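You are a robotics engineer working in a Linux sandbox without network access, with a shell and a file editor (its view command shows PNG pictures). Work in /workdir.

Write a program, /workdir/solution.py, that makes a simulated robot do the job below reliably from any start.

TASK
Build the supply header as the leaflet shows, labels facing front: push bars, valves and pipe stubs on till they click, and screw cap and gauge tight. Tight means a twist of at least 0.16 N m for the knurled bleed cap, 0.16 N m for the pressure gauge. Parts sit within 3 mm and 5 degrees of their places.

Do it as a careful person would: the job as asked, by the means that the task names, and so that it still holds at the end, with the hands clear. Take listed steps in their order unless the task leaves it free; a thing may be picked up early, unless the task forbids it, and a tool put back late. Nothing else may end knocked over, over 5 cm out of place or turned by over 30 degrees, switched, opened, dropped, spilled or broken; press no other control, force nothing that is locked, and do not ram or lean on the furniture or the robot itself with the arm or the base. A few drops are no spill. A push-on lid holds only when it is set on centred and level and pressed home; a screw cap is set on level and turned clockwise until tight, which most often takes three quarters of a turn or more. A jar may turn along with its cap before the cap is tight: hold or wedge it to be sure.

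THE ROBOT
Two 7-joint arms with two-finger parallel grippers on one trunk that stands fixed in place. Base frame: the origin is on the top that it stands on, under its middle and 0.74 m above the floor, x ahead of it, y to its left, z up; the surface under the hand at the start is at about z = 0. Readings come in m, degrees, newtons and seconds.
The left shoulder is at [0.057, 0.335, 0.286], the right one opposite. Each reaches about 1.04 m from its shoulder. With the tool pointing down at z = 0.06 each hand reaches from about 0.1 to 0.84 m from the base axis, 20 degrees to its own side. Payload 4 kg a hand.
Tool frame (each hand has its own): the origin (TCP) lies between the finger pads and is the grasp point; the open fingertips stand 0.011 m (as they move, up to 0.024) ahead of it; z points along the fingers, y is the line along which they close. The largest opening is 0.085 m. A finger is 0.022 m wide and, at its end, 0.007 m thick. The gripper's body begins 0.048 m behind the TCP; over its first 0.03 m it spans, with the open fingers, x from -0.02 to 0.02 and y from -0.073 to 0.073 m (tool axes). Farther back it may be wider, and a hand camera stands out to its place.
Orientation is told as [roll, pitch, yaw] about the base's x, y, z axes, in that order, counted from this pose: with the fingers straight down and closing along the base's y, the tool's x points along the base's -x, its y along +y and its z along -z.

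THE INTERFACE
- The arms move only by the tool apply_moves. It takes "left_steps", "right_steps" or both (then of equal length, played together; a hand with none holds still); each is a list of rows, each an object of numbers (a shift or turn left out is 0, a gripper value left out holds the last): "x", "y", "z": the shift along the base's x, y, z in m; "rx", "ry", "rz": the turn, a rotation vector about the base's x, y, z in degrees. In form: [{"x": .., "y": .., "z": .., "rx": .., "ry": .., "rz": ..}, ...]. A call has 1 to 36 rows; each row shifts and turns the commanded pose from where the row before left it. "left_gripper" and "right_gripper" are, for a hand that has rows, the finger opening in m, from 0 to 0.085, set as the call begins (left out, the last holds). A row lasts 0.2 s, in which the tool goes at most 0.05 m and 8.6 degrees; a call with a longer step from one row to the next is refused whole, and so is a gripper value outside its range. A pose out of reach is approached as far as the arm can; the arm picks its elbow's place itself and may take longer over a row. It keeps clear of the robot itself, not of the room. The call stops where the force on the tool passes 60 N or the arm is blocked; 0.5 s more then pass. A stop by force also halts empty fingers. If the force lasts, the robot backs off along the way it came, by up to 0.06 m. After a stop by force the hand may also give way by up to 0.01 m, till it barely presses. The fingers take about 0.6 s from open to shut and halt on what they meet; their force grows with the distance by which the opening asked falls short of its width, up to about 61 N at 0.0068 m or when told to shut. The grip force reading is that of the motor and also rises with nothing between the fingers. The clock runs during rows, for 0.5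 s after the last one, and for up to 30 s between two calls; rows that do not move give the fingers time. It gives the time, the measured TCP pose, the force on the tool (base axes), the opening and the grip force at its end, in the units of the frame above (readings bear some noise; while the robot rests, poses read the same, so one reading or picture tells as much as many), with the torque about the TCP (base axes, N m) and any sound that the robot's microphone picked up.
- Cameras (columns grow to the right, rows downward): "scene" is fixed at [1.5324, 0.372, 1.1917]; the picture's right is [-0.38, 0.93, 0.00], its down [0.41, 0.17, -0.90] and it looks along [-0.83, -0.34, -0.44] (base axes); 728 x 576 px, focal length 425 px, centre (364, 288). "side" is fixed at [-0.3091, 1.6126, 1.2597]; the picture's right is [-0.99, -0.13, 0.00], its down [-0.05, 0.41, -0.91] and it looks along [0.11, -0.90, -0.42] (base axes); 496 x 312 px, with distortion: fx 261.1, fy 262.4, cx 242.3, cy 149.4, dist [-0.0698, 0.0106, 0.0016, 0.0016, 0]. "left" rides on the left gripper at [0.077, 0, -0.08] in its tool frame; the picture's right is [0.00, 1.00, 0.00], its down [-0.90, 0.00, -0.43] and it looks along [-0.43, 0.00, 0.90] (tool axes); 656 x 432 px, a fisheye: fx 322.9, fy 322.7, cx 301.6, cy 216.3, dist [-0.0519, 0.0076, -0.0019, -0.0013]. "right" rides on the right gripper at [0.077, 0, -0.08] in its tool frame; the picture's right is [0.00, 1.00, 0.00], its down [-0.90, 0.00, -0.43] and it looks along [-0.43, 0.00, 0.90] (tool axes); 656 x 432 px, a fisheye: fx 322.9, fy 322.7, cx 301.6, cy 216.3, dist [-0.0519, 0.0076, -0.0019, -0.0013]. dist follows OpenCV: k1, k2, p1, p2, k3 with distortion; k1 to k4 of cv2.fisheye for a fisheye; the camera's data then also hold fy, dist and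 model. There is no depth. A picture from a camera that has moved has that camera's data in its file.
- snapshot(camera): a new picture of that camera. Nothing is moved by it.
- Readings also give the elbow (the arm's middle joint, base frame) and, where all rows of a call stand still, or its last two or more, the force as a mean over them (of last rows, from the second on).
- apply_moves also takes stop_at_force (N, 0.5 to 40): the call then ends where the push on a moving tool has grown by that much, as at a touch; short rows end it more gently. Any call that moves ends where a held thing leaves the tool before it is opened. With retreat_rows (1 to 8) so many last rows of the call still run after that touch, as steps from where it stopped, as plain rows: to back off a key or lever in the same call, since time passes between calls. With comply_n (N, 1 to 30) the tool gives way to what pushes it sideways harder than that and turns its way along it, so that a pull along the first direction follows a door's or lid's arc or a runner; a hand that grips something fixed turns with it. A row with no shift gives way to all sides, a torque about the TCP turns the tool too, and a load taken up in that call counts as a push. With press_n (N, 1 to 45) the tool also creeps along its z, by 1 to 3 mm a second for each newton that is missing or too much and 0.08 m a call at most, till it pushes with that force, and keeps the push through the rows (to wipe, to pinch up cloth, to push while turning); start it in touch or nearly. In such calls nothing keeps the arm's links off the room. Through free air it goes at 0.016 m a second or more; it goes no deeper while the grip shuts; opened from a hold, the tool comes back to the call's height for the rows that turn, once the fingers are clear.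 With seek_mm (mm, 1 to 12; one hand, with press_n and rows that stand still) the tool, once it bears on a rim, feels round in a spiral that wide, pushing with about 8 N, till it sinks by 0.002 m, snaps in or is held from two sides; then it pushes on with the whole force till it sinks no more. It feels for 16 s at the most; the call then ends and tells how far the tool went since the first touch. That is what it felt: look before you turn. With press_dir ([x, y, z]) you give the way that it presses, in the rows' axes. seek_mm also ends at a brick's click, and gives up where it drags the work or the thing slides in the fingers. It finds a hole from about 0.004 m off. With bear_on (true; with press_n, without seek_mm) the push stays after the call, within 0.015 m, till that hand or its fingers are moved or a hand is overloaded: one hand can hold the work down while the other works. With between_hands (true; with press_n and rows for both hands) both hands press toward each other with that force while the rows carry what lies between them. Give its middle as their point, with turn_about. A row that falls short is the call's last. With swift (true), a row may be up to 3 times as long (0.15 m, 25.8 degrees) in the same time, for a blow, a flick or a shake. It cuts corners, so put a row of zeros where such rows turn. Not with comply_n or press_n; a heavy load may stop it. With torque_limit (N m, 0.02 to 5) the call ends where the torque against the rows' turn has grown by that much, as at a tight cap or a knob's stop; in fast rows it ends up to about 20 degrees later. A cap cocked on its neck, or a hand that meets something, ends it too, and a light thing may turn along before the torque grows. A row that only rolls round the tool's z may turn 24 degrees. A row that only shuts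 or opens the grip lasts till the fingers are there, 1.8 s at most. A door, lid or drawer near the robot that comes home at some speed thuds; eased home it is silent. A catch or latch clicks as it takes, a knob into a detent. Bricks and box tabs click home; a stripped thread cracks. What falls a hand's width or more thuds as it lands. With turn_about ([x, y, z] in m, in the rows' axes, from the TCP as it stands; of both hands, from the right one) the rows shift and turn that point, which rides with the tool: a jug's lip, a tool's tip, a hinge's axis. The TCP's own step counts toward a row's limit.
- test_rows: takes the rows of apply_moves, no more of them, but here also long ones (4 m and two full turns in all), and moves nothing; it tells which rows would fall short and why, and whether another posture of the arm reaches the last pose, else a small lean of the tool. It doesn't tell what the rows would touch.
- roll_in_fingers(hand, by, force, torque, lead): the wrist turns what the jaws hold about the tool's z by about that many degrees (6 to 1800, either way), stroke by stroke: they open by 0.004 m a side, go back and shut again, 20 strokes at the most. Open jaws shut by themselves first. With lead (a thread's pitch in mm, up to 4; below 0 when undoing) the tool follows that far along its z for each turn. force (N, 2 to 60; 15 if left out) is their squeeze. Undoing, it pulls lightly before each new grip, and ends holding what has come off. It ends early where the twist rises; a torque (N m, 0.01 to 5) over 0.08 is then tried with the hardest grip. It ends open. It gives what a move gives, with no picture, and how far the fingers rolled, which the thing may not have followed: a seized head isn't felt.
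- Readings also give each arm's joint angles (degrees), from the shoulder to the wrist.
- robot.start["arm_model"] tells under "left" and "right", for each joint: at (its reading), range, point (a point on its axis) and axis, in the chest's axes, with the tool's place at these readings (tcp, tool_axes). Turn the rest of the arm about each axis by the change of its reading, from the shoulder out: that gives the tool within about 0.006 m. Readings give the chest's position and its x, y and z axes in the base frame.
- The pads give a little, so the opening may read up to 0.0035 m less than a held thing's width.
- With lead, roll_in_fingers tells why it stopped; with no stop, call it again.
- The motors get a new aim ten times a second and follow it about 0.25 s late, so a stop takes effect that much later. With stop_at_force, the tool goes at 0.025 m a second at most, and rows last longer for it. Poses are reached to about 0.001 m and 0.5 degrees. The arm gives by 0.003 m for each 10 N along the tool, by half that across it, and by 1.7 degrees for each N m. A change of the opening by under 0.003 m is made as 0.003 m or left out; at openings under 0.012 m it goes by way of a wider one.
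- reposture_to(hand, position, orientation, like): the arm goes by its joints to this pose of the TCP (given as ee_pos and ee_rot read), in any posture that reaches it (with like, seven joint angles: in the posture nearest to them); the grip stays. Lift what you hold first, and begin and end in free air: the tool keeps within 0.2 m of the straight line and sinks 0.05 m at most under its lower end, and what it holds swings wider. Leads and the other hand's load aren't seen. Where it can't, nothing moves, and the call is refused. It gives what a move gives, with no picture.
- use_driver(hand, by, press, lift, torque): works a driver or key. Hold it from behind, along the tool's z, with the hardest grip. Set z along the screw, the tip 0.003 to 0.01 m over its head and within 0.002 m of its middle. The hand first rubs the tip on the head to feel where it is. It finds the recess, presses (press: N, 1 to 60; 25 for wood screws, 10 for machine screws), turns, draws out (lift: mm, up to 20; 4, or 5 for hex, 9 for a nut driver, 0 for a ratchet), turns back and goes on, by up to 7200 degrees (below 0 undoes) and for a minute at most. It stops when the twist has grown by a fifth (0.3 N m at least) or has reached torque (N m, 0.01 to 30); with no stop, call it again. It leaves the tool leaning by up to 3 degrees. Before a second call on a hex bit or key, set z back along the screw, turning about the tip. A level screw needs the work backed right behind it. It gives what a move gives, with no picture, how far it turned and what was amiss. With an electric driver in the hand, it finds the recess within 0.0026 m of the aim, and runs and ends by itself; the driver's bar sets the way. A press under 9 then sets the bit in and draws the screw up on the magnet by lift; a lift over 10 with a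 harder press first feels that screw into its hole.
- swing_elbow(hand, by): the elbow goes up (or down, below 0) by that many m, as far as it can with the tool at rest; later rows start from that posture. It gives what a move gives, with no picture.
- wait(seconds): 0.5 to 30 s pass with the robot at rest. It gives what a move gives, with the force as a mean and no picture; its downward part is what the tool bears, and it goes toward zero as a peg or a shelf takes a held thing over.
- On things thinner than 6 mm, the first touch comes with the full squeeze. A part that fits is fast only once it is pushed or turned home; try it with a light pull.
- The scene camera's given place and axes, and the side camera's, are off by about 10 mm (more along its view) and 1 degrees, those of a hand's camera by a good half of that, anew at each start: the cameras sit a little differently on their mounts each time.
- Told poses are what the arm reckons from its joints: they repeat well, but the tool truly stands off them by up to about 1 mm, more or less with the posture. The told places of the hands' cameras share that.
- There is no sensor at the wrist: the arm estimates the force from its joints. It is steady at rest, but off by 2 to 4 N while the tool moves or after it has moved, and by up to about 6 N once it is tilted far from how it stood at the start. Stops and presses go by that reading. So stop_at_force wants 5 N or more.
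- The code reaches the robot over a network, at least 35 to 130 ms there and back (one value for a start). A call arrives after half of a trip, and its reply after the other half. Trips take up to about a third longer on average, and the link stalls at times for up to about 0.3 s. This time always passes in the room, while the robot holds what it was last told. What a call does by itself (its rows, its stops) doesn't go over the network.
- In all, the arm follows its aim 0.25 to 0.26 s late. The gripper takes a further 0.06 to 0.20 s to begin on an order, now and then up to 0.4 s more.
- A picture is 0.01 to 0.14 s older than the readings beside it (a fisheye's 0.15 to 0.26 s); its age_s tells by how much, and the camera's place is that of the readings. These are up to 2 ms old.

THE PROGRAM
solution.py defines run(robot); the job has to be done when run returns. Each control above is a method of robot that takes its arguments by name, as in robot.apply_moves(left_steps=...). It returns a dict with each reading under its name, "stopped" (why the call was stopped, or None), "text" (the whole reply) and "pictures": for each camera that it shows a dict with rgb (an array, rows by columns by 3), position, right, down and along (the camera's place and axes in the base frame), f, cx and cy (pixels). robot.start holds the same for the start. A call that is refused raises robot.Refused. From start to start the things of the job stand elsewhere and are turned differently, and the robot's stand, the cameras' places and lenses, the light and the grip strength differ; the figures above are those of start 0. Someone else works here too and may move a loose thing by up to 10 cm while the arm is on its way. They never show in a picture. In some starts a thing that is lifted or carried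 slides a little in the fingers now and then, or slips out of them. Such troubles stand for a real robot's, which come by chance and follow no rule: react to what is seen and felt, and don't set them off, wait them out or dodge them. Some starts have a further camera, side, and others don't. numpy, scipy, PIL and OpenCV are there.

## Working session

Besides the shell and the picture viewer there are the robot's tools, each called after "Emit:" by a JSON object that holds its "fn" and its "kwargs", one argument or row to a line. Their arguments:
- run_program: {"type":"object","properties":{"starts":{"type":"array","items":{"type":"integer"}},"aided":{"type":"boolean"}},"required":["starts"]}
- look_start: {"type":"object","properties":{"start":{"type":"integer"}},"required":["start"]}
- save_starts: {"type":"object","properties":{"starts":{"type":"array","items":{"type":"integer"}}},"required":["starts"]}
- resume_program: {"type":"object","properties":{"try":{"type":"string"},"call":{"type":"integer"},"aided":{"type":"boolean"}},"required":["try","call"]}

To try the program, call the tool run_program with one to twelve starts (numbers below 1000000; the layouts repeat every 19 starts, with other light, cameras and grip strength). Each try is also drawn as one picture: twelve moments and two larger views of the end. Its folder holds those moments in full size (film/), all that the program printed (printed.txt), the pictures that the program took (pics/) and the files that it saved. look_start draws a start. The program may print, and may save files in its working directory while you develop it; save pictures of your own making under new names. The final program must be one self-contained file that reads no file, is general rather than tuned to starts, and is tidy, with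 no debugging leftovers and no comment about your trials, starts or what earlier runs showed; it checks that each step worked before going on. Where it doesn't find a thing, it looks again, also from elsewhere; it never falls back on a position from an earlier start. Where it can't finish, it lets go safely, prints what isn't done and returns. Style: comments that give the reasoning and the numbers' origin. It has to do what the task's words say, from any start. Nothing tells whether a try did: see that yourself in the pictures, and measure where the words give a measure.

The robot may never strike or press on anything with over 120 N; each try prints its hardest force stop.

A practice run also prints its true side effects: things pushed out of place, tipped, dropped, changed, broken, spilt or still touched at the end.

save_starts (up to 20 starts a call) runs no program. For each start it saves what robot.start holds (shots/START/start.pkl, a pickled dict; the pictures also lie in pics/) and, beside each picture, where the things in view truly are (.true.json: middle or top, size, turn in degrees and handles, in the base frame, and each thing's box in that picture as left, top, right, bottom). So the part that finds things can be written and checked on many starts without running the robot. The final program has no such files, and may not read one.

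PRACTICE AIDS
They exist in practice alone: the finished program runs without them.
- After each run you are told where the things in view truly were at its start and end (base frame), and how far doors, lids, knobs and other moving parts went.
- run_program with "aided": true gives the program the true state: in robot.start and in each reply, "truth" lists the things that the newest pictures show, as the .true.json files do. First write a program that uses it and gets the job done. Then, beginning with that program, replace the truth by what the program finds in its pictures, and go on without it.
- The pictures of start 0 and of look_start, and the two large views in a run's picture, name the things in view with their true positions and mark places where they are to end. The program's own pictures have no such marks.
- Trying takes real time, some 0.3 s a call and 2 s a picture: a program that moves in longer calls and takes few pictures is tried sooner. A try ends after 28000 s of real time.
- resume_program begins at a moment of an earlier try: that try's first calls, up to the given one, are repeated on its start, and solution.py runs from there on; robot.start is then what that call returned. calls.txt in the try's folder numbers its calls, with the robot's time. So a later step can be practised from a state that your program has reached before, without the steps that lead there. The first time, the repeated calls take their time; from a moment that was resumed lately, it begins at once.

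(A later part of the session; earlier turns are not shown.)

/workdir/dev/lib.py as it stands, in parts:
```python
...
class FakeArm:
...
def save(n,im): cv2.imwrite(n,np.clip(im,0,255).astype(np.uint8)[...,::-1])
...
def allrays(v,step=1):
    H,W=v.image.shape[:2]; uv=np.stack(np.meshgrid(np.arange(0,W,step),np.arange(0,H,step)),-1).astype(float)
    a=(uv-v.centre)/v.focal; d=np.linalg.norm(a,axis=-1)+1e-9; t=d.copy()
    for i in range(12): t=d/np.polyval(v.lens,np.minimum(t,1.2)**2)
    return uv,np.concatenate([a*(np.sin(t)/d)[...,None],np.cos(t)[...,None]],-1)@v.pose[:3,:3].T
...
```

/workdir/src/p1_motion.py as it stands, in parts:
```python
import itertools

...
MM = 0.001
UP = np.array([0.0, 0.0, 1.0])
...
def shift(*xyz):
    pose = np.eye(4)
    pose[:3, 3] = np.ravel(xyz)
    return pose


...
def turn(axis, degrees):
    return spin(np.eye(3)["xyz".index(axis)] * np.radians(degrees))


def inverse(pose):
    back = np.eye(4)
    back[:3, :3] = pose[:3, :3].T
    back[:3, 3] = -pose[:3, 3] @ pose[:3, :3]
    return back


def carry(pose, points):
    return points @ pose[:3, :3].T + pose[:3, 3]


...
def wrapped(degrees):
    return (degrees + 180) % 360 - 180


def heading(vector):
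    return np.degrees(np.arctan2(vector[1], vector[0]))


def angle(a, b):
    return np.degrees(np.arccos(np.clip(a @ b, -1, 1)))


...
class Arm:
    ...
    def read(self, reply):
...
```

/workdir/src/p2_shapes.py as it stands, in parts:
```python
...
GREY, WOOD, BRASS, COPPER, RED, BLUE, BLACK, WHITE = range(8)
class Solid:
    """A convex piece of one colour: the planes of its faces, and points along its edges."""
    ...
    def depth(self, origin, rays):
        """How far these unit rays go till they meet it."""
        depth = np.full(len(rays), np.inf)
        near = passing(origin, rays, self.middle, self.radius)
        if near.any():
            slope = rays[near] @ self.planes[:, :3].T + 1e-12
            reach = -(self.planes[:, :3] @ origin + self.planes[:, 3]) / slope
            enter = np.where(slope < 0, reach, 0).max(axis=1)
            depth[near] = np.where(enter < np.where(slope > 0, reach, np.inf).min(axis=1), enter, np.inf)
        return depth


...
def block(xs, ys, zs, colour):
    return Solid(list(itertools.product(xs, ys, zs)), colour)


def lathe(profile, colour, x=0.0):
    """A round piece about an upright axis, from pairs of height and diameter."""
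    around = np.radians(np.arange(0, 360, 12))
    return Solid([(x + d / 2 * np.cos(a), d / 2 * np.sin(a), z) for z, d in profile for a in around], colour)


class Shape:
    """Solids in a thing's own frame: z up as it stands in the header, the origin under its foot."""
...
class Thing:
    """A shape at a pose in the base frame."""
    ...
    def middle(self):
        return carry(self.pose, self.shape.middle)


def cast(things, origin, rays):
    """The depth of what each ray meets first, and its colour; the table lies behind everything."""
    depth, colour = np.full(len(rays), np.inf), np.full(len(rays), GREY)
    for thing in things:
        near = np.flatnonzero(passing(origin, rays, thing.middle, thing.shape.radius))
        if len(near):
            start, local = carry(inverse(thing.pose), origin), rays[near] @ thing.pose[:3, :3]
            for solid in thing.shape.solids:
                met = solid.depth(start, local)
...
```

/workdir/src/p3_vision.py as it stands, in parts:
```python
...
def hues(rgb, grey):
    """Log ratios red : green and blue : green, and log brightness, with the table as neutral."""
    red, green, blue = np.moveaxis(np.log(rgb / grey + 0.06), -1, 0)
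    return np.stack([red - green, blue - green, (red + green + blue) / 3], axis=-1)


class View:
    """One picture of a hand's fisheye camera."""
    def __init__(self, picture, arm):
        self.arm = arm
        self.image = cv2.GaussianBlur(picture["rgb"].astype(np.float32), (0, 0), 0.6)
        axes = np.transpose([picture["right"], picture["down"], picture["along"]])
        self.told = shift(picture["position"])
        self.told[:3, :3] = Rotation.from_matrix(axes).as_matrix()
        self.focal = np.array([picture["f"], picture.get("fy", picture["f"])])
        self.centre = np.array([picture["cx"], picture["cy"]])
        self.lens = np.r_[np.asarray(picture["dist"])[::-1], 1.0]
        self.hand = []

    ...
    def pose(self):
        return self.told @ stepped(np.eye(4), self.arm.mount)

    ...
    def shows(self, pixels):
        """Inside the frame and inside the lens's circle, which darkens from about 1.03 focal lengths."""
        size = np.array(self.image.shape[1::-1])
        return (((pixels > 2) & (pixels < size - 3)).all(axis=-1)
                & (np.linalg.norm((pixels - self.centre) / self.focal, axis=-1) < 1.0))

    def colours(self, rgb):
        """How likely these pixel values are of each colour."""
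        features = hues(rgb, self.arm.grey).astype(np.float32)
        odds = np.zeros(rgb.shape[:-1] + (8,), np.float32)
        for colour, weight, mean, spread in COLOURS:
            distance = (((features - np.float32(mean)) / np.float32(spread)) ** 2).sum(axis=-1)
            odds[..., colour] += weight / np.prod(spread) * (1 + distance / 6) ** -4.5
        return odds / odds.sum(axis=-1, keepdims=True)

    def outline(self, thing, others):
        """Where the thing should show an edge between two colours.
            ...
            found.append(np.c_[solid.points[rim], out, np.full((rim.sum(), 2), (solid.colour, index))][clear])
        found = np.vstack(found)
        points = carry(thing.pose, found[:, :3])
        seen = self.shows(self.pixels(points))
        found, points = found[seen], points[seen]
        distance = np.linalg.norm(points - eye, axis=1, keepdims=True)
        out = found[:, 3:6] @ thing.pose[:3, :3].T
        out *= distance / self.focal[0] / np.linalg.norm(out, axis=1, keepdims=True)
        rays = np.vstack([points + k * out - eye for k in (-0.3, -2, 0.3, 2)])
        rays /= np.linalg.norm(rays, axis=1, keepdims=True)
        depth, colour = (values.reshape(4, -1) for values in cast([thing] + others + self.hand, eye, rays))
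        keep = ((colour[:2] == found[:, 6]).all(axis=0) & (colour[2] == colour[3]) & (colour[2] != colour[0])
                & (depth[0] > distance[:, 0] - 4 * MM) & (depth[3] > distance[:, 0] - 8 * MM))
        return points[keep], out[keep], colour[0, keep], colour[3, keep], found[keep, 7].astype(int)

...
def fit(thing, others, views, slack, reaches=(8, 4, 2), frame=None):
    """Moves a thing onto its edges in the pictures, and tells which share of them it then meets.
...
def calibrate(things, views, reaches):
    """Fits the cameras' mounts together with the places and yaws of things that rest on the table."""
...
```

View /tmp/a.png

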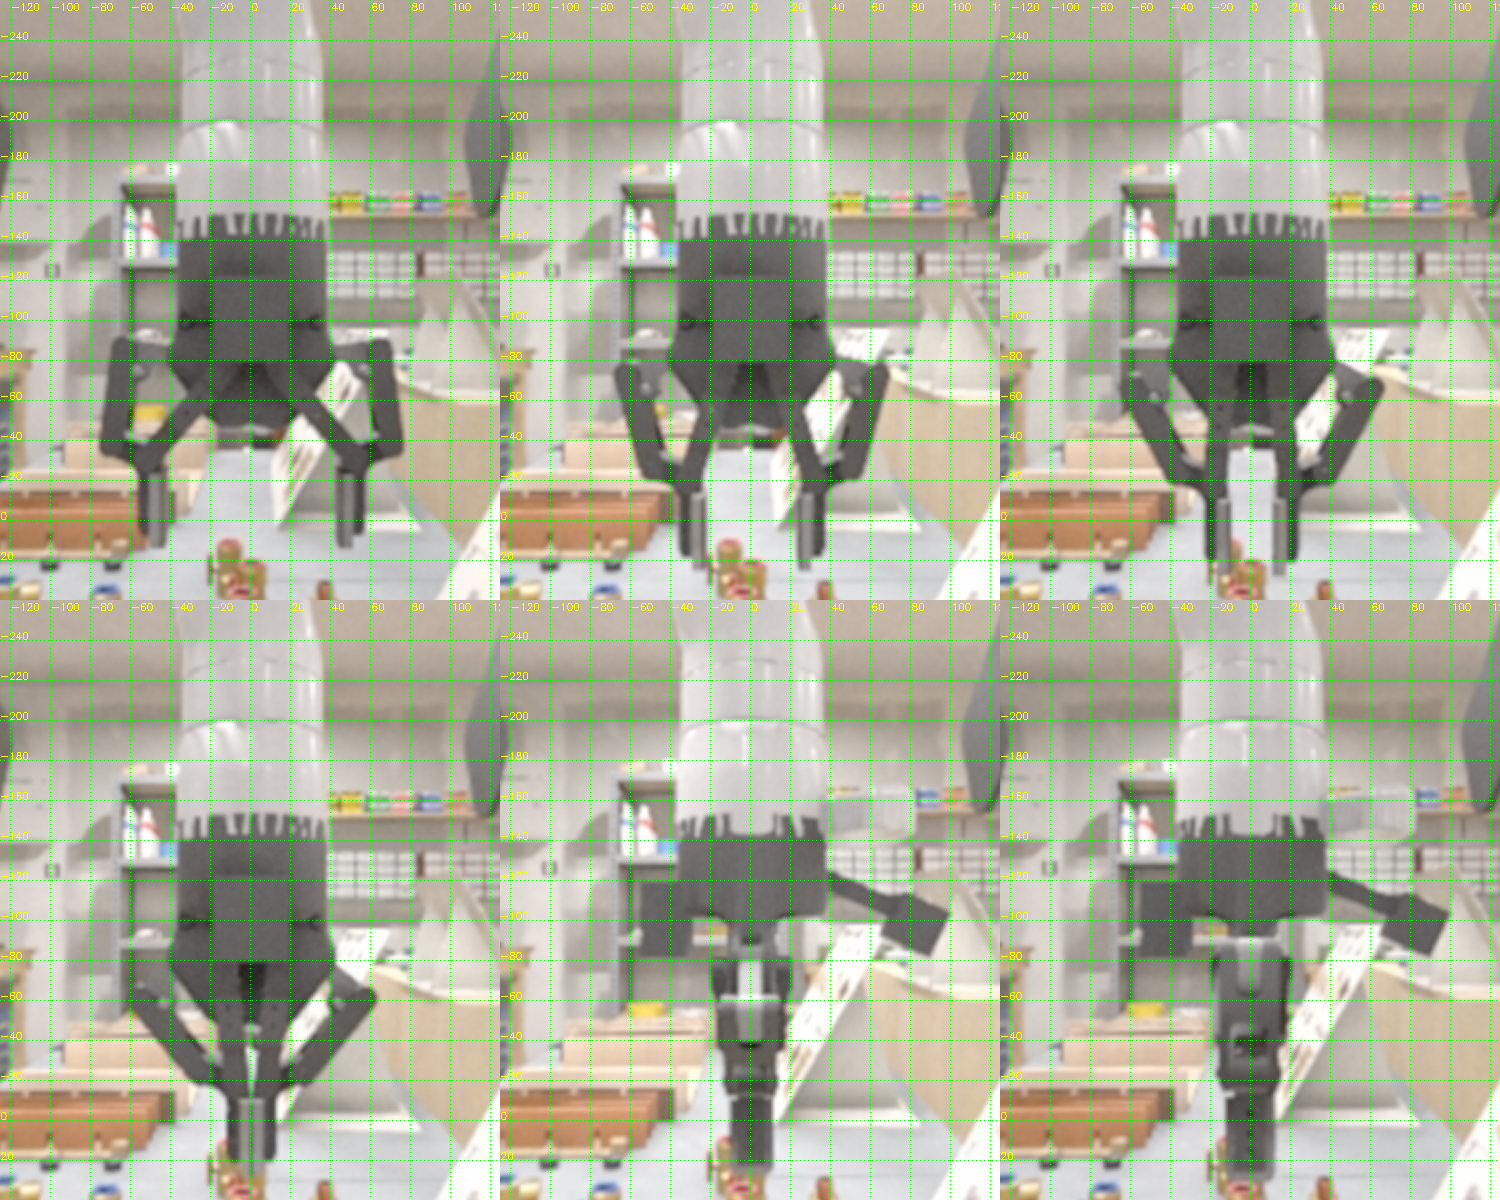

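```bash
cd /workdir && python3 - <<'E'
s=open('src/p2_shapes.py').read()
s=s.replace('''def lathe(profile, colour, x=0.0):
    """A round piece about an upright axis, from pairs of height and diameter."""
    around = np.radians(np.arange(0, 360, 12))
    return Solid([(x + d / 2 * np.cos(a), d / 2 * np.sin(a), z) for z, d in profile for a in around], colour)
''','''def lathe(profile, colour, y=0.0):
    """A round piece about an upright axis, from pairs of height and diameter."""
    around = np.radians(np.arange(0, 360, 12))
    return Solid([(d / 2 * np.cos(a), y + d / 2 * np.sin(a), z) for z, d in profile for a in around], colour)
''')
s+='''

# Every frame is chosen so that in the finished header its axes are the board's: labels and handles
# face -x, which is the front, and the nipples are at the -y end.
ROWS = {RED: 42, BLUE: -42}         # x of the hot and the cold clips on the board
SPIGOTS, NIPPLE = (85, 28, -29), -83    # y on a bar
BOARD_TOP, CLIP_FLOOR = 18, 24


def board_shape():
    solids = [block((-80, 80), (-145, 145), (0, BOARD_TOP), WOOD)]
    for (colour, x), end in itertools.product(ROWS.items(), (1, -1)):
        solids.append(block((x - 18.4, x + 18.4), (90, 119) if end > 0 else (-124, -95), (18, CLIP_FLOOR), colour))
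        tab = ((13.3, 24), (18.4, 24), (18.4, 44), (16.3, 44), (13.3, 40))
        solids += [Solid([(x + side * out, end * y, z) for out, z in tab for y in (99, 115)], colour)
                   for side in (1, -1)]
        wall = ((118.5, 24), (124, 24), (124, 35.6), (121, 35.6), (118.5, 32))
        solids.append(Solid([(x + out, end * y, z) for y, z in wall for out in (-12, 12)], colour))
    return Shape(solids)


def bar_shape(colour):
    section = ((13, 0), (13, 21.5), (8.8, 26))
    solids = [Solid([(side * x, y, z) for x, z in section for side in (1, -1) for y in (-118, 118)], BRASS),
              block((-13.2, -12.5), (-90, 90), (6, 18.7), colour),
              lathe([(26, 18), (32, 18)], BRASS, NIPPLE), lathe([(32, 9.8), (41.7, 9.8)], BRASS, NIPPLE)]
    solids += [block((-7.5, 7.5), (y - 13, y + 13), (25.5, 26.2), colour) for y in (56.5, -0.5)]
    for y in SPIGOTS:
        solids += [lathe([(26, 20.7), (30.4, 20.7)], BRASS, y), lathe([(30.4, 15.2), (50, 15.2)], COPPER, y),
                   lathe([(49.5, 12.5), (50.1, 12.5)], BLACK, y)]
    return Shape(solids)


def valve_shape(colour):
    return Shape([lathe([(0, 25), (1, 27), (20, 27), (21.5, 23)], BRASS), lathe([(21.5, 23), (32.5, 23)], BRASS),
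                  lathe([(32.5, 23), (34, 27), (49.5, 27), (51, 24)], BRASS), lathe([(51, 23), (54, 23)], colour),
                  block((-17, -10), (-3, 3), (24, 30), BRASS), block((-22, -17), (-4.8, 4.8), (11.7, 42.3), colour)])


def stub_shape(colour):
    return Shape([lathe([(0, 15), (62.3, 15)], colour), lathe([(62.3, 16.8), (69, 16.8), (70.8, 14)], BLACK)])


def cap_shape(_):
    return Shape([lathe([(0, 28), (16.5, 28), (17.6, 26)], BRASS)])


def gauge_shape(_):
    return Shape([lathe([(0, 27), (18, 27)], BRASS), lathe([(18, 41.8), (34, 41.8), (34.8, 40.2)], BLACK),
                  lathe([(34.3, 38.6), (34.9, 38.6)], WHITE)])


def fingertip(opening):
    """How far the fingertips stand ahead of the TCP: they swing on links 57 mm long."""
    return (np.sqrt(57 ** 2 - (opening / MM / 2 - 5.5) ** 2) - 32.5) * MM


@functools.cache
def hand_shape(opening):
    """Gripper, camera and wrist in the tool's frame, for an opening in whole mm."""
    inner, tip = opening / 2, fingertip(opening * MM) / MM
    finger = [(11, inner, tip), (11, inner + 7.5, tip), (11, inner + 13, tip - 7), (11, inner + 13, tip - 38),
              (11, inner, tip - 38)]
    links = [(13, inner, tip - 38), (14, inner + 31, tip - 42), (17, 63 + opening / 15, -60 - opening / 4),
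             (19, 45, -88), (19, 3, -72)]
    solids = [Solid([(face * x, side * y, z) for x, y, z in piece for face in (1, -1)], BLACK)
              for piece in (finger, links) for side in (1, -1)]
    palm = Solid([(x, side * y, z) for x in (-16, 16) for side in (1, -1) for y, z in ((20, -47), (42, -80), (38, -100))],
                 BLACK)
    return Shape(solids + [palm, lathe([(-100, 78), (-310, 80)], BLACK), block((-56, -30), (-19, 19), (-119, -81), BLACK),
                           block((80, 100), (-20, 20), (-116, -82), BLACK), block((38, 85), (-30, 30), (-166, -100), BLACK)])
'''
open('src/p2_shapes.py','w').write(s)
s=open('src/p1_motion.py').read().replace('import itertools','import functools\nimport itertools'); open('src/p1_motion.py','w').write(s)
s=open('src/p3_vision.py').read().replace("self.hand = []","self.hand = [Thing(hand_shape(round(arm.opening / MM)), arm.pose)]").replace("(-0.3, -2, 0.3, 2)","(-0.3, -1.6, 0.3, 1.6)")
open('src/p3_vision.py','w').write(s)
E
cat > /tmp/t5.py <<'E'
exec(open('/workdir/dev/lib.py').read())
log=pickle.load(open('runs/012_start0/log.pkl','rb'))
L=FakeArm('left',np.array([4.88,-3.58,-3.91,-0.04,0.14,-0.33])/[1e3,1e3,1e3,57.3,57.3,57.3])
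ims=[]
for e in log[:4]:
    L.pose=e['pose']; L.opening=e['opening']; v=View(e['L'],L)
    uv,r=allrays(v); t=time.time(); d,c=cast(v.hand,v.pose[:3,3],r.reshape(-1,3)); print(time.time()-t,d.min())
    m=np.isfinite(d).reshape(uv.shape[:2]); im=(255*(v.image/255)**.6); im[m^ndimage.binary_erosion(m)]=(0,255,0); ims.append(im[130:])
save('/tmp/a.png',np.vstack([np.hstack(ims[:2]),np.hstack(ims[2:])]))
E
python3 /tmp/t5.py
```

```text
0.1738886833190918 0.07324175569234703
0.144073486328125 0.07261135569933586
0.13399600982666016 0.07235082254552473
0.1418142318725586 0.07227239702751273
```

View /tmp/a.png

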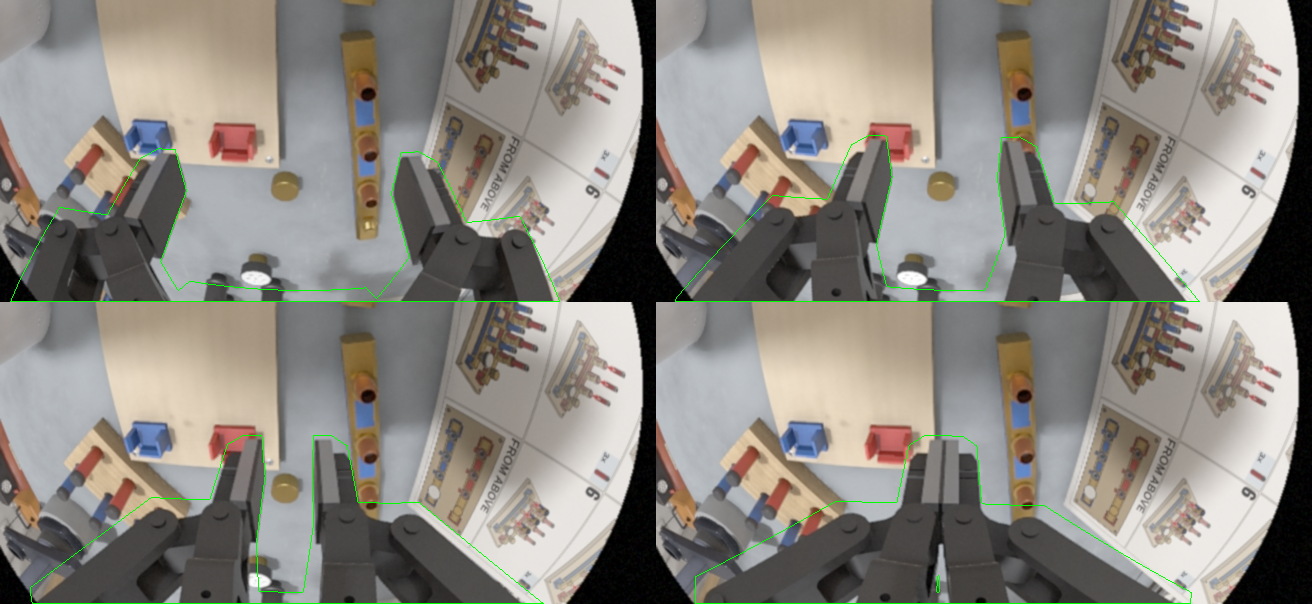

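```bash
cd /workdir && python3 - <<'E'
s=open('src/p2_shapes.py').read()
s=s.replace('''            depth[near] = np.where(enter < np.where(slope > 0, reach, np.inf).min(axis=1), enter, np.inf)
''','''            leave = np.where(slope > 0, reach, np.inf).min(axis=1)
            depth[near] = np.where((enter < leave) & (enter > 0.02), enter, np.inf)    # not the camera's own case
''').replace("block((80, 100), (-20, 20), (-116, -82), BLACK)","block((63, 100), (-20, 20), (-116, -80), BLACK)")
s=s.replace('''        return carry(self.pose, self.shape.middle)
''','''        return carry(self.pose, self.shape.middle)

    @property
    def corners(self):
        return carry(self.pose, self.shape.corners)

    def overlaps(self, other):
        """Seen from above, they share over a third of the smaller one's outline."""
        outlines = [cv2.convexHull(np.float32(thing.corners[:, :2] / MM)) for thing in (self, other)]
        return cv2.intersectConvexConvex(*outlines)[0] > min(map(cv2.contourArea, outlines)) / 3
''')
s+='''

class Kind:
    """A sort of part: its shape, the colours that tell it, and the ways in which it can rest."""

    def __init__(self, name, build, colour, telling, rests, yaw_step):
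        self.name, self.colour, self.shape, self.telling = name, colour, build(colour), telling
        # Each rest is its pose on a level top, with the middle over the origin.
        self.rests = []
        for rest in rests:
            middle, lowest = carry(rest, self.shape.middle), carry(rest, self.shape.corners)[:, 2].min()
            self.rests.append(shift(-middle[0], -middle[1], max(0, -lowest)) @ rest)
        self.yaws = np.arange(0, 360, yaw_step)
        self.round = build in (stub_shape, cap_shape, gauge_shape)


class Part(Thing):
    def __init__(self, kind, pose):
        super().__init__(kind.shape, pose)
        self.kind = kind


STANDING, LYING, HEADFIRST = np.eye(4), turn("x", 90), turn("x", 180)
BOARD = Kind("board", lambda _: board_shape(), WOOD, (WOOD, RED, BLUE), [STANDING], 3)
CAP = Kind("bleed cap", cap_shape, BRASS, (BRASS,), [STANDING, LYING], 20)
GAUGE = Kind("gauge", gauge_shape, BLACK, (BLACK, WHITE), [STANDING, LYING], 20)
BAR, VALVE, STUB = {}, {}, {}
for hue, word in ((RED, "red"), (BLUE, "blue")):
    BAR[hue] = Kind(word + " bar", bar_shape, hue, (BRASS, COPPER, hue), [STANDING, turn("y", 90), turn("y", -90)], 3)
    # A lying valve rolls till its handle touches the top, 22 degrees below level.
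    VALVE[hue] = Kind(word + " valve", valve_shape, hue, (BRASS, hue),
                      [STANDING, LYING @ turn("z", 22), LYING @ turn("z", 158), HEADFIRST], 12)
    # The rack's holes end 5 mm above the table.
    STUB[hue] = Kind(word + " stub", stub_shape, hue, (BLACK, hue), [shift(0, 0, 5 * MM), LYING], 10)
'''
open('src/p2_shapes.py','w').write(s)
s=open('src/p3_vision.py').read()
s=s.replace('''    def colours(self, rgb):''','''    def covered(self, things, grow):
        """The pixels that these things cover, with a border of so many pixels."""
        mask = np.zeros(self.image.shape[:2], np.uint8)
        for thing in things:
            for solid in thing.shape.solids:
                points = carry(thing.pose, solid.points)
                ahead = (points - self.pose[:3, 3]) @ self.pose[:3, 2] > 0.02
                if ahead.any():
                    cv2.fillConvexPoly(mask, cv2.convexHull(np.int32(self.pixels(points[ahead]) + 0.5)), 1)
        return cv2.dilate(mask, np.ones((2 * grow + 1,) * 2, np.uint8)) > 0

    def find(self, points):
        """Row and column of the points that are neither out of the picture nor behind the hand."""
        pixels = self.pixels(points)
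        seen = self.shows(pixels)
        columns, rows = np.int32(pixels[seen] + 0.5).T
        clear = ~self.covered(self.hand, 3)[rows, columns]
        seen[seen] = clear
        return seen, (rows[clear], columns[clear])

    def colours(self, rgb):''')
open('src/p3_vision.py','w').write(s)
E
cat > src/p4_search.py <<'E'


# ----------------------------------------------------------------------------------------------
# Finding things in a set of pictures
# ----------------------------------------------------------------------------------------------

def lattice(low, high, step):
    return np.stack(np.meshgrid(*(np.arange(a, b, step) for a, b in zip(low, high)), indexing="ij"), axis=-1)


def balance(views):
    """Learns how each camera shows the grey table, which fills most of the space before the robot."""
    ground = lattice((0.1, -0.3, 0), (0.46, 0.8, MM), 0.01).reshape(-1, 3)
    for arm in {view.arm for view in views}:
        rgb = np.vstack([view.image[view.find(ground)[1]] for view in views if view.arm is arm])
        tint = hues(rgb, np.median(rgb, axis=0))[:, :2]
        plain = np.linalg.norm(tint - np.median(tint, axis=0), axis=1) < 0.08
        arm.grey = np.percentile(rgb[plain], 60, axis=0)     # above the median, because of the shadows


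@functools.cache
def template(kind, rest):
    """What a cloud holds round a thing that rests in this way.

    Gives a few points well inside it and, for each telling colour, points with the share of
    twelve eyes all round above it that would see that colour along their rays.
    """
    thing = Thing(kind.shape, kind.rests[rest])
    low, high = thing.corners.min(axis=0), thing.corners.max(axis=0)
    points = lattice(low - [0.007, 0.007, -0.002], high + 0.005, (np.prod(high - low) / 4000) ** (1 / 3)).reshape(-1, 3)
    seen = []
    for azimuth in range(0, 360, 30):
        eye = carry(turn("z", azimuth), np.array([0.3 if azimuth % 60 else 0.15, 0, 0.3]))
        seen.append(cast([thing], eye, (points - eye) / np.linalg.norm(points - eye, axis=1, keepdims=True))[1])
    seen, order = np.array(seen), np.random.default_rng(0).permutation(len(points))
    samples = []
    for colour in kind.telling:
        share = (seen == colour).mean(axis=0)
        chosen = order[share[order] > 0][:250]
        if len(chosen) > 20:
            samples.append((colour, points[chosen], share[chosen]))
    return points[order[(seen != GREY).all(axis=0)[order]][:24]], samples


class Cloud:
    """For each cell of space over the table: the share of the pictures that show each colour there.

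    A colour that all the pictures agree on belongs to a thing at that very place, whereas the prints
    on the leaflet and all else behind a cell differ from one picture to the next.
    """

    def __init__(self, views, low, high, step):
        self.low, self.step = np.array(low), step
        self.points = lattice(low, high, step)
        self.shares = np.zeros(self.points.shape[:3] + (8,), np.float32)
        count = np.zeros(self.points.shape[:3], np.float32)
        for view in views:
            seen, where = view.find(self.points)
            # Far and slanting views say less: their weight halves at 0.35 m.
            weight = 1 / (1 + (np.linalg.norm(self.points[seen] - view.pose[:3, 3], axis=1) / 0.35) ** 4)
            self.shares[seen] += cv2.blur(view.colours(view.image), (3, 3))[where] * np.float32(weight)[:, None]
            count[seen] += weight
        self.shares /= count[..., None] + 0.1
        self.filled = self.shares[..., WOOD:].sum(axis=-1)

    def cells(self, points):
        index = np.int32((points - self.low) / self.step + 0.5)
        return tuple(np.clip(index[..., k], 0, self.filled.shape[k] - 1) for k in range(3))

    def guesses(self, kind, rest, support):
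        """The best poses for this rest, well apart from each other, each with a likeness from 0 to 1."""
        inside, samples = template(kind, rest)
        spots = self.points[:, :, 0].reshape(-1, 3).copy()
        spots[:, 2] = support(spots)
        spots = spots[self.filled[self.cells(spots + inside.mean(axis=0) * UP)] > 0.4]
        yaws = kind.yaws[:1] if kind.round and abs(kind.rests[rest][2, 2]) > 0.9 else kind.yaws
        found = []
        for yaw in yaws:
            spun = turn("z", yaw)
            places = spots[(self.filled[self.cells(spots[:, None] + carry(spun, inside))] > 0.4).mean(axis=1) > 0.85]
            likeness = np.ones(len(places))
            for colour, points, share in samples:
                there = self.shares[..., colour][self.cells(places[:, None] + carry(spun, points))]
                likeness *= 2 * there @ share / ((there ** 2).sum(axis=1) + share @ share)
            found.append(np.c_[likeness ** (1 / len(samples)), places, np.full(len(places), yaw)])
        found, best = np.vstack(found), []
        while len(found) and len(best) < 6:
            top = found[np.argmax(found[:, 0])]
            best.append((top[0], shift(top[1:4]) @ turn("z", top[4]) @ kind.rests[rest]))
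            found = found[np.linalg.norm(found[:, 1:3] - top[1:3], axis=1) > 0.015]
        return best


def nearest_views(views, thing, count):
    showing = [view for view in views if view.find(thing.middle[None])[0][0]]
    return sorted(showing, key=lambda view: np.linalg.norm(view.pose[:3, 3] - thing.middle))[:count]


def search(cloud, views, kind, count, known, support):
    """Up to count things of this kind, apart from the known ones."""
    guesses = [guess for rest in range(len(kind.rests)) for guess in cloud.guesses(kind, rest, support)]
    rated = []
    for likeness, pose in sorted(guesses, key=lambda guess: -guess[0]):
        part = Part(kind, pose)
        near = nearest_views(views, part, 5)
        if len(rated) < 3 * count + 2 and likeness > 0.3 and near and not any(
                part.overlaps(other) for other in known if other.kind is not BOARD):
            rated.append((likeness, fit(part, known, near, (6, 6, 0, 0, 0, 12)), part))
    found = []
    for likeness, match, part in sorted(rated, key=lambda entry: -entry[0] * entry[1]):
        ok = len(found) < count and match > 0.35 and not any(part.overlaps(other) for other in found)
        P(kind.name, ok, round(likeness, 2), round(match, 2), part.middle.round(3), part.pose[2, :3].round(1))
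        if ok:
            found.append(part)
    return found
E
cat >> dev/lib.py <<'E'
def P(*a): pass
def loadsurvey(n,run='011'):
    d=pickle.load(open(f'/workdir/runs/{run}_start{n}/log.pkl','rb')); arms={k:FakeArm(k,np.zeros(6)) for k in('left','right')}; V=[]
    for e in d['views']:
        a=arms[e['hand']]; a.pose=e['pose']; a.opening=e['opening']; V.append(View(e['pic'],a))
    return V,arms,d['start']['truth']
def kindof(n):
    c=RED if ('red' in n or 'hot' in n) else BLUE
    return BAR[c] if 'bar' in n else VALVE[c] if 'valve' in n else STUB[c] if 'stub' in n else CAP if 'cap' in n else GAUGE
def compare(parts,T):
    out=[]
    for t in T:
        k=kindof(t['name']); c=[p for p in parts if p.kind is k]
        if not c: out.append(k.name+' MISSING'); continue
        p=min(c,key=lambda p:np.linalg.norm(p.middle-t['centre'])); e=(p.middle-t['centre'])*1e3
        tilt=angle(p.pose[:3,2],UP); dy=0 if k.round or t['tilt']>5 else wrapped(heading(p.pose[:3,0])-90-t['yaw'])
        out.append((k.name,np.abs(e[:2]).max().round(1),round(dy,1),round(tilt-t['tilt'])))
    return out
E
cat > /tmp/t6.py <<'E'
exec(open('/workdir/dev/lib.py').read())
def P(*a): print(*a)
n=int(sys.argv[1]); V,arms,T=loadsurvey(n); t0=time.time()
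balance(V); print([a.grey for a in arms.values()])
c=Cloud(V,(0.1,-0.3,0),(0.5,0.7,0.05),0.005); print('t',time.time()-t0)
board=search(c,V,BOARD,1,[],lambda s:0)[0]; print('t',time.time()-t0)
calibrate([board],V,(12,8,4,2,2)); print([(a.mount*[1e3,1e3,1e3,57.3,57.3,57.3]).round(2) for a in arms.values()],board.pose[:2,3],heading(board.pose[:3,0]),'t',time.time()-t0)
y=board.pose[1,3]
c=Cloud(V,(0.03,y-.5,0),(0.55,y+.5,0.09),0.003); print('t',time.time()-t0)
def support(s): return BOARD_TOP*MM*(np.abs(carry(inverse(board.pose),s)[:,:2])<(.08,.145)).all(1)
known=[board]
for k,m in ((BAR[RED],1),(BAR[BLUE],1),(VALVE[RED],3),(VALVE[BLUE],3),(GAUGE,1),(STUB[RED],3),(STUB[BLUE],3),(CAP,1)):
    known+=search(c,V,k,m,known,support)
print('t',time.time()-t0); print([tuple(map(str,x)) for x in compare(known,T)])
E
python3 /tmp/t6.py 101
```

```text
[array([160.39671, 167.78691, 181.02988], dtype=float32), array([146.72119, 144.59921, 146.05322], dtype=float32)]
t 2.462122678756714
board True 0.96 0.37 [0.262 0.098 0.022] [-0. -0.  1.]
board False 0.76 0.27 [0.269 0.098 0.022] [0. 0. 1.]
board False 0.79 0.21 [0.262 0.105 0.022] [-0.  0.  1.]
board False 0.79 0.14 [0.263 0.093 0.022] [-0.  0.  1.]
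board False 0.81 0.14 [0.252 0.098 0.022] [-0.  0.  1.]
t 6.209207773208618
[array([ 1.06,  0.7 ,  1.08, -0.74, -0.23, -0.06]), array([-1.63, -4.77,  0.09, -0.31,  0.24, -0.22])] [0.26486499 0.1000881 ] -0.041595447693448376 t 7.311162948608398
t 14.749507188796997
red bar True 0.82 0.76 [0.415 0.269 0.013] [ 1.  0. -0.]
red bar False 0.64 0.34 [0.428 0.213 0.013] [ 1. -0. -0.]
red bar False 0.47 0.42 [0.402 0.323 0.013] [-1.  0. -0.]
red bar False 0.5 0.32 [0.416 0.263 0.013] [ 1. -0. -0.]
red bar False 0.51 0.17 [0.414 0.278 0.013] [ 1. -0. -0.]
blue bar True 0.73 0.76 [ 0.449 -0.065  0.025] [0. 0. 1.]
blue bar False 0.53 0.75 [ 0.449 -0.065  0.025] [-0.  0.  1.]
blue bar False 0.6 0.52 [ 0.451 -0.009  0.025] [-0.  0.  1.]
blue bar False 0.53 0.38 [ 0.448 -0.122  0.025] [0. 0. 1.]
blue bar False 0.6 0.12 [ 0.446 -0.071  0.013] [-1. -0. -0.]
red valve True 0.83 0.81 [0.317 0.308 0.027] [0. 0. 1.]
red valve True 0.78 0.81 [0.286 0.413 0.027] [-0. -0.  1.]
red valve False 0.69 0.7 [0.316 0.308 0.027] [ 0.  0. -1.]
red valve False 0.73 0.65 [0.323 0.312 0.027] [ 0. -0.  1.]
red valve False 0.65 0.67 [0.291 0.417 0.027] [ 0. -0.  1.]
red valve False 0.7 0.55 [0.324 0.306 0.027] [-0. -0.  1.]
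red valve True 0.64 0.58 [0.33  0.352 0.027] [0. 0. 1.]
red valve False 0.7 0.25 [0.319 0.322 0.012] [ 0.4 -0.9 -0. ]
red valve False 0.67 0.23 [0.319 0.321 0.012] [0.4 0.9 0. ]
blue valve True 0.83 0.88 [0.177 0.382 0.027] [0. 0. 1.]
blue valve True 0.84 0.87 [0.214 0.299 0.027] [0. 0. 1.]
blue valve True 0.78 0.86 [0.231 0.415 0.027] [0. 0. 1.]
blue valve False 0.64 0.74 [0.178 0.381 0.027] [ 0. -0. -1.]
blue valve False 0.7 0.65 [0.217 0.303 0.027] [-0.  0.  1.]
blue valve False 0.66 0.66 [0.214 0.299 0.027] [ 0.  0. -1.]
blue valve False 0.71 0.58 [0.222 0.297 0.027] [ 0. -0.  1.]
blue valve False 0.69 0.59 [0.185 0.381 0.027] [-0. -0.  1.]
blue valve False 0.68 0.29 [0.172 0.394 0.012] [ 0.4 -0.9  0. ]
blue valve False 0.72 0.22 [0.21  0.311 0.012] [ 0.4 -0.9  0. ]
blue valve False 0.62 0.24 [0.21  0.31  0.012] [ 0.4  0.9 -0. ]
gauge True 0.76 0.76 [ 0.245 -0.193  0.017] [-0.  0.  1.]
gauge False 0.63 0.17 [ 0.241 -0.185  0.021] [-0.  1.  0.]
gauge False 0.54 0.18 [ 0.244 -0.198  0.021] [0. 1. 0.]
gauge False 0.54 0.18 [0.554 0.135 0.021] [0. 1. 0.]
gauge False 0.59 0.13 [ 0.256 -0.196  0.021] [-0.  1. -0.]
red stub True 0.68 0.57 [ 0.131 -0.189  0.04 ] [-0. -0.  1.]
red stub True 0.63 0.46 [ 0.148 -0.142  0.04 ] [-0.  0.  1.]
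red stub True 0.65 0.43 [ 0.165 -0.095  0.04 ] [ 0. -0.  1.]
red stub False 0.47 0.53 [ 0.131 -0.189  0.04 ] [-0.  0.  1.]
red stub False 0.42 0.26 [ 0.158 -0.108  0.04 ] [0. 0. 1.]
red stub False 0.65 0.17 [ 0.127 -0.178  0.008] [ 0.  1. -0.]
red stub False 0.5 0.21 [ 0.082 -0.193  0.008] [ 0.  1. -0.]
red stub False 0.51 0.15 [ 0.138 -0.186  0.008] [-0.  1.  0.]
red stub False 0.58 0.13 [ 0.151 -0.119  0.008] [ 0.  1. -0.]
red stub False 0.54 0.11 [ 0.1   -0.195  0.008] [ 0.  1. -0.]
red stub False 0.49 0.06 [ 0.115 -0.136  0.008] [0. 1. 0.]
blue stub True 0.73 0.55 [ 0.117 -0.079  0.04 ] [0. 0. 1.]
blue stub True 0.65 0.58 [ 0.084 -0.173  0.04 ] [ 0. -0.  1.]
blue stub True 0.69 0.45 [ 0.101 -0.126  0.04 ] [-0.  0.  1.]
blue stub False 0.5 0.53 [ 0.084 -0.173  0.04 ] [0. 0. 1.]
blue stub False 0.53 0.49 [ 0.101 -0.126  0.04 ] [-0.  0.  1.]
blue stub False 0.73 0.2 [ 0.096 -0.102  0.008] [0. 1. 0.]
blue stub False 0.72 0.2 [ 0.071 -0.161  0.008] [0. 1. 0.]
blue stub False 0.7 0.2 [ 0.072 -0.144  0.008] [0. 1. 0.]
blue stub False 0.61 0.2 [ 0.087 -0.111  0.008] [-0.  1. -0.]
blue stub False 0.54 0.2 [ 0.068 -0.153  0.008] [0. 1. 0.]
blue stub False 0.52 0.15 [ 0.108 -0.087  0.008] [-0.  1.  0.]
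t 200.27155780792236
[('red bar', '0.6', '0', '0'), ('blue bar', '0.3', '-0.2', '0'), ('b', 'l', 'e', 'e', 'd', ' ', 'c', 'a', 'p', ' ', 'M', 'I', 'S', 'S', 'I', 'N', 'G'), ('gauge', '0.6', '0', '0'), ('red valve', '0.5', '0.4', '0'), ('red valve', '8.5', '-164.5', '0'), ('red valve', '0.9', '-0.4', '0'), ('red stub', '0.2', '0', '0'), ('red stub', '0.7', '0', '0'), ('red stub', '0.6', '0', '0'), ('blue valve', '0.6', '1.1', '0'), ('blue valve', '0.1', '-0.3', '0'), ('blue valve', '0.5', '-0.4', '0'), ('blue stub', '0.6', '0', '0'), ('blue stub', '0.5', '0', '0'), ('blue stub', '1.0', '0', '0')]
```

```bash
cd /workdir && python3 - <<'E'
import pickle,numpy as np
for n in range(19):
    s=pickle.load(open(f'shots/{n}/start.pkl','rb'))
    import json,glob
    T={}
    for f in glob.glob(f'shots/{n}/pics/*.true.json'):
        for t in json.load(open(f))['things']: T[(t['name'],tuple(t['centre']))]=t
    P=np.array([t['centre'] for t in T.values()]); b=[t['centre'][1] for t in T.values() if 'bar' in t['name']]
    print(n,np.round(s['left_ee_pos'],2),np.round(s['right_ee_pos'],2),round(np.mean(b),2),P.min(0)[:2],P.max(0)[:2],len(P))
E
```

```text
0 [0.41 0.63 0.29] [0.45 0.08 0.29] 0.3 [ 0.106 -0.03 ] [0.425 0.61 ] 16
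1 [0.21 0.78 0.27] [0.37 0.07 0.35] 0.4 [0.107 0.114] [0.427 0.665] 16
2 [0.37 0.55 0.33] [0.37 0.06 0.3 ] 0.4 [0.116 0.092] [0.419 0.694] 16
3 [0.34 0.48 0.35] [0.38 0.01 0.34] 0.3 [ 0.122 -0.031] [0.442 0.614] 16
4 [0.44 0.61 0.26] [0.37 0.05 0.29] 0.31 [ 0.086 -0.006] [0.429 0.616] 16
5 [0.37 0.51 0.33] [0.45 0.09 0.26] 0.38 [0.126 0.101] [0.413 0.697] 16
6 [0.48 0.49 0.31] [0.38 0.02 0.28] 0.1 [ 0.085 -0.194] [0.449 0.415] 16
7 [0.47 0.62 0.3 ] [0.38 0.02 0.33] 0.29 [0.127 0.001] [0.44  0.589] 16
8 [0.49 0.39 0.31] [ 0.45 -0.1   0.26] 0.09 [ 0.113 -0.226] [0.444 0.423] 16
9 [0.17 0.66 0.35] [0.45 0.08 0.26] 0.36 [0.116 0.086] [0.417 0.702] 16
10 [0.48 0.26 0.33] [ 0.45 -0.08  0.36] 0.1 [ 0.125 -0.241] [0.459 0.394] 16
11 [0.48 0.33 0.36] [ 0.37 -0.04  0.29] 0.1 [ 0.11  -0.236] [0.414 0.407] 16
12 [0.45 0.6  0.29] [0.38 0.02 0.31] 0.26 [ 0.112 -0.028] [0.428 0.604] 16
13 [0.42 0.46 0.35] [0.37 0.04 0.29] 0.33 [ 0.103 -0.017] [0.458 0.621] 16
14 [0.47 0.62 0.29] [0.38 0.01 0.34] 0.4 [0.081 0.123] [0.425 0.695] 16
15 [0.41 0.2  0.3 ] [ 0.37 -0.09  0.35] 0.02 [ 0.114 -0.287] [0.427 0.369] 16
16 [0.4  0.55 0.3 ] [0.37 0.06 0.23] 0.21 [ 0.132 -0.118] [0.418 0.517] 16
17 [0.45 0.61 0.26] [0.37 0.05 0.29] 0.32 [ 0.103 -0.011] [0.44  0.626] 16
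18 [0.21 0.78 0.26] [0.37 0.04 0.32] 0.47 [0.115 0.077] [0.424 0.688] 16
```

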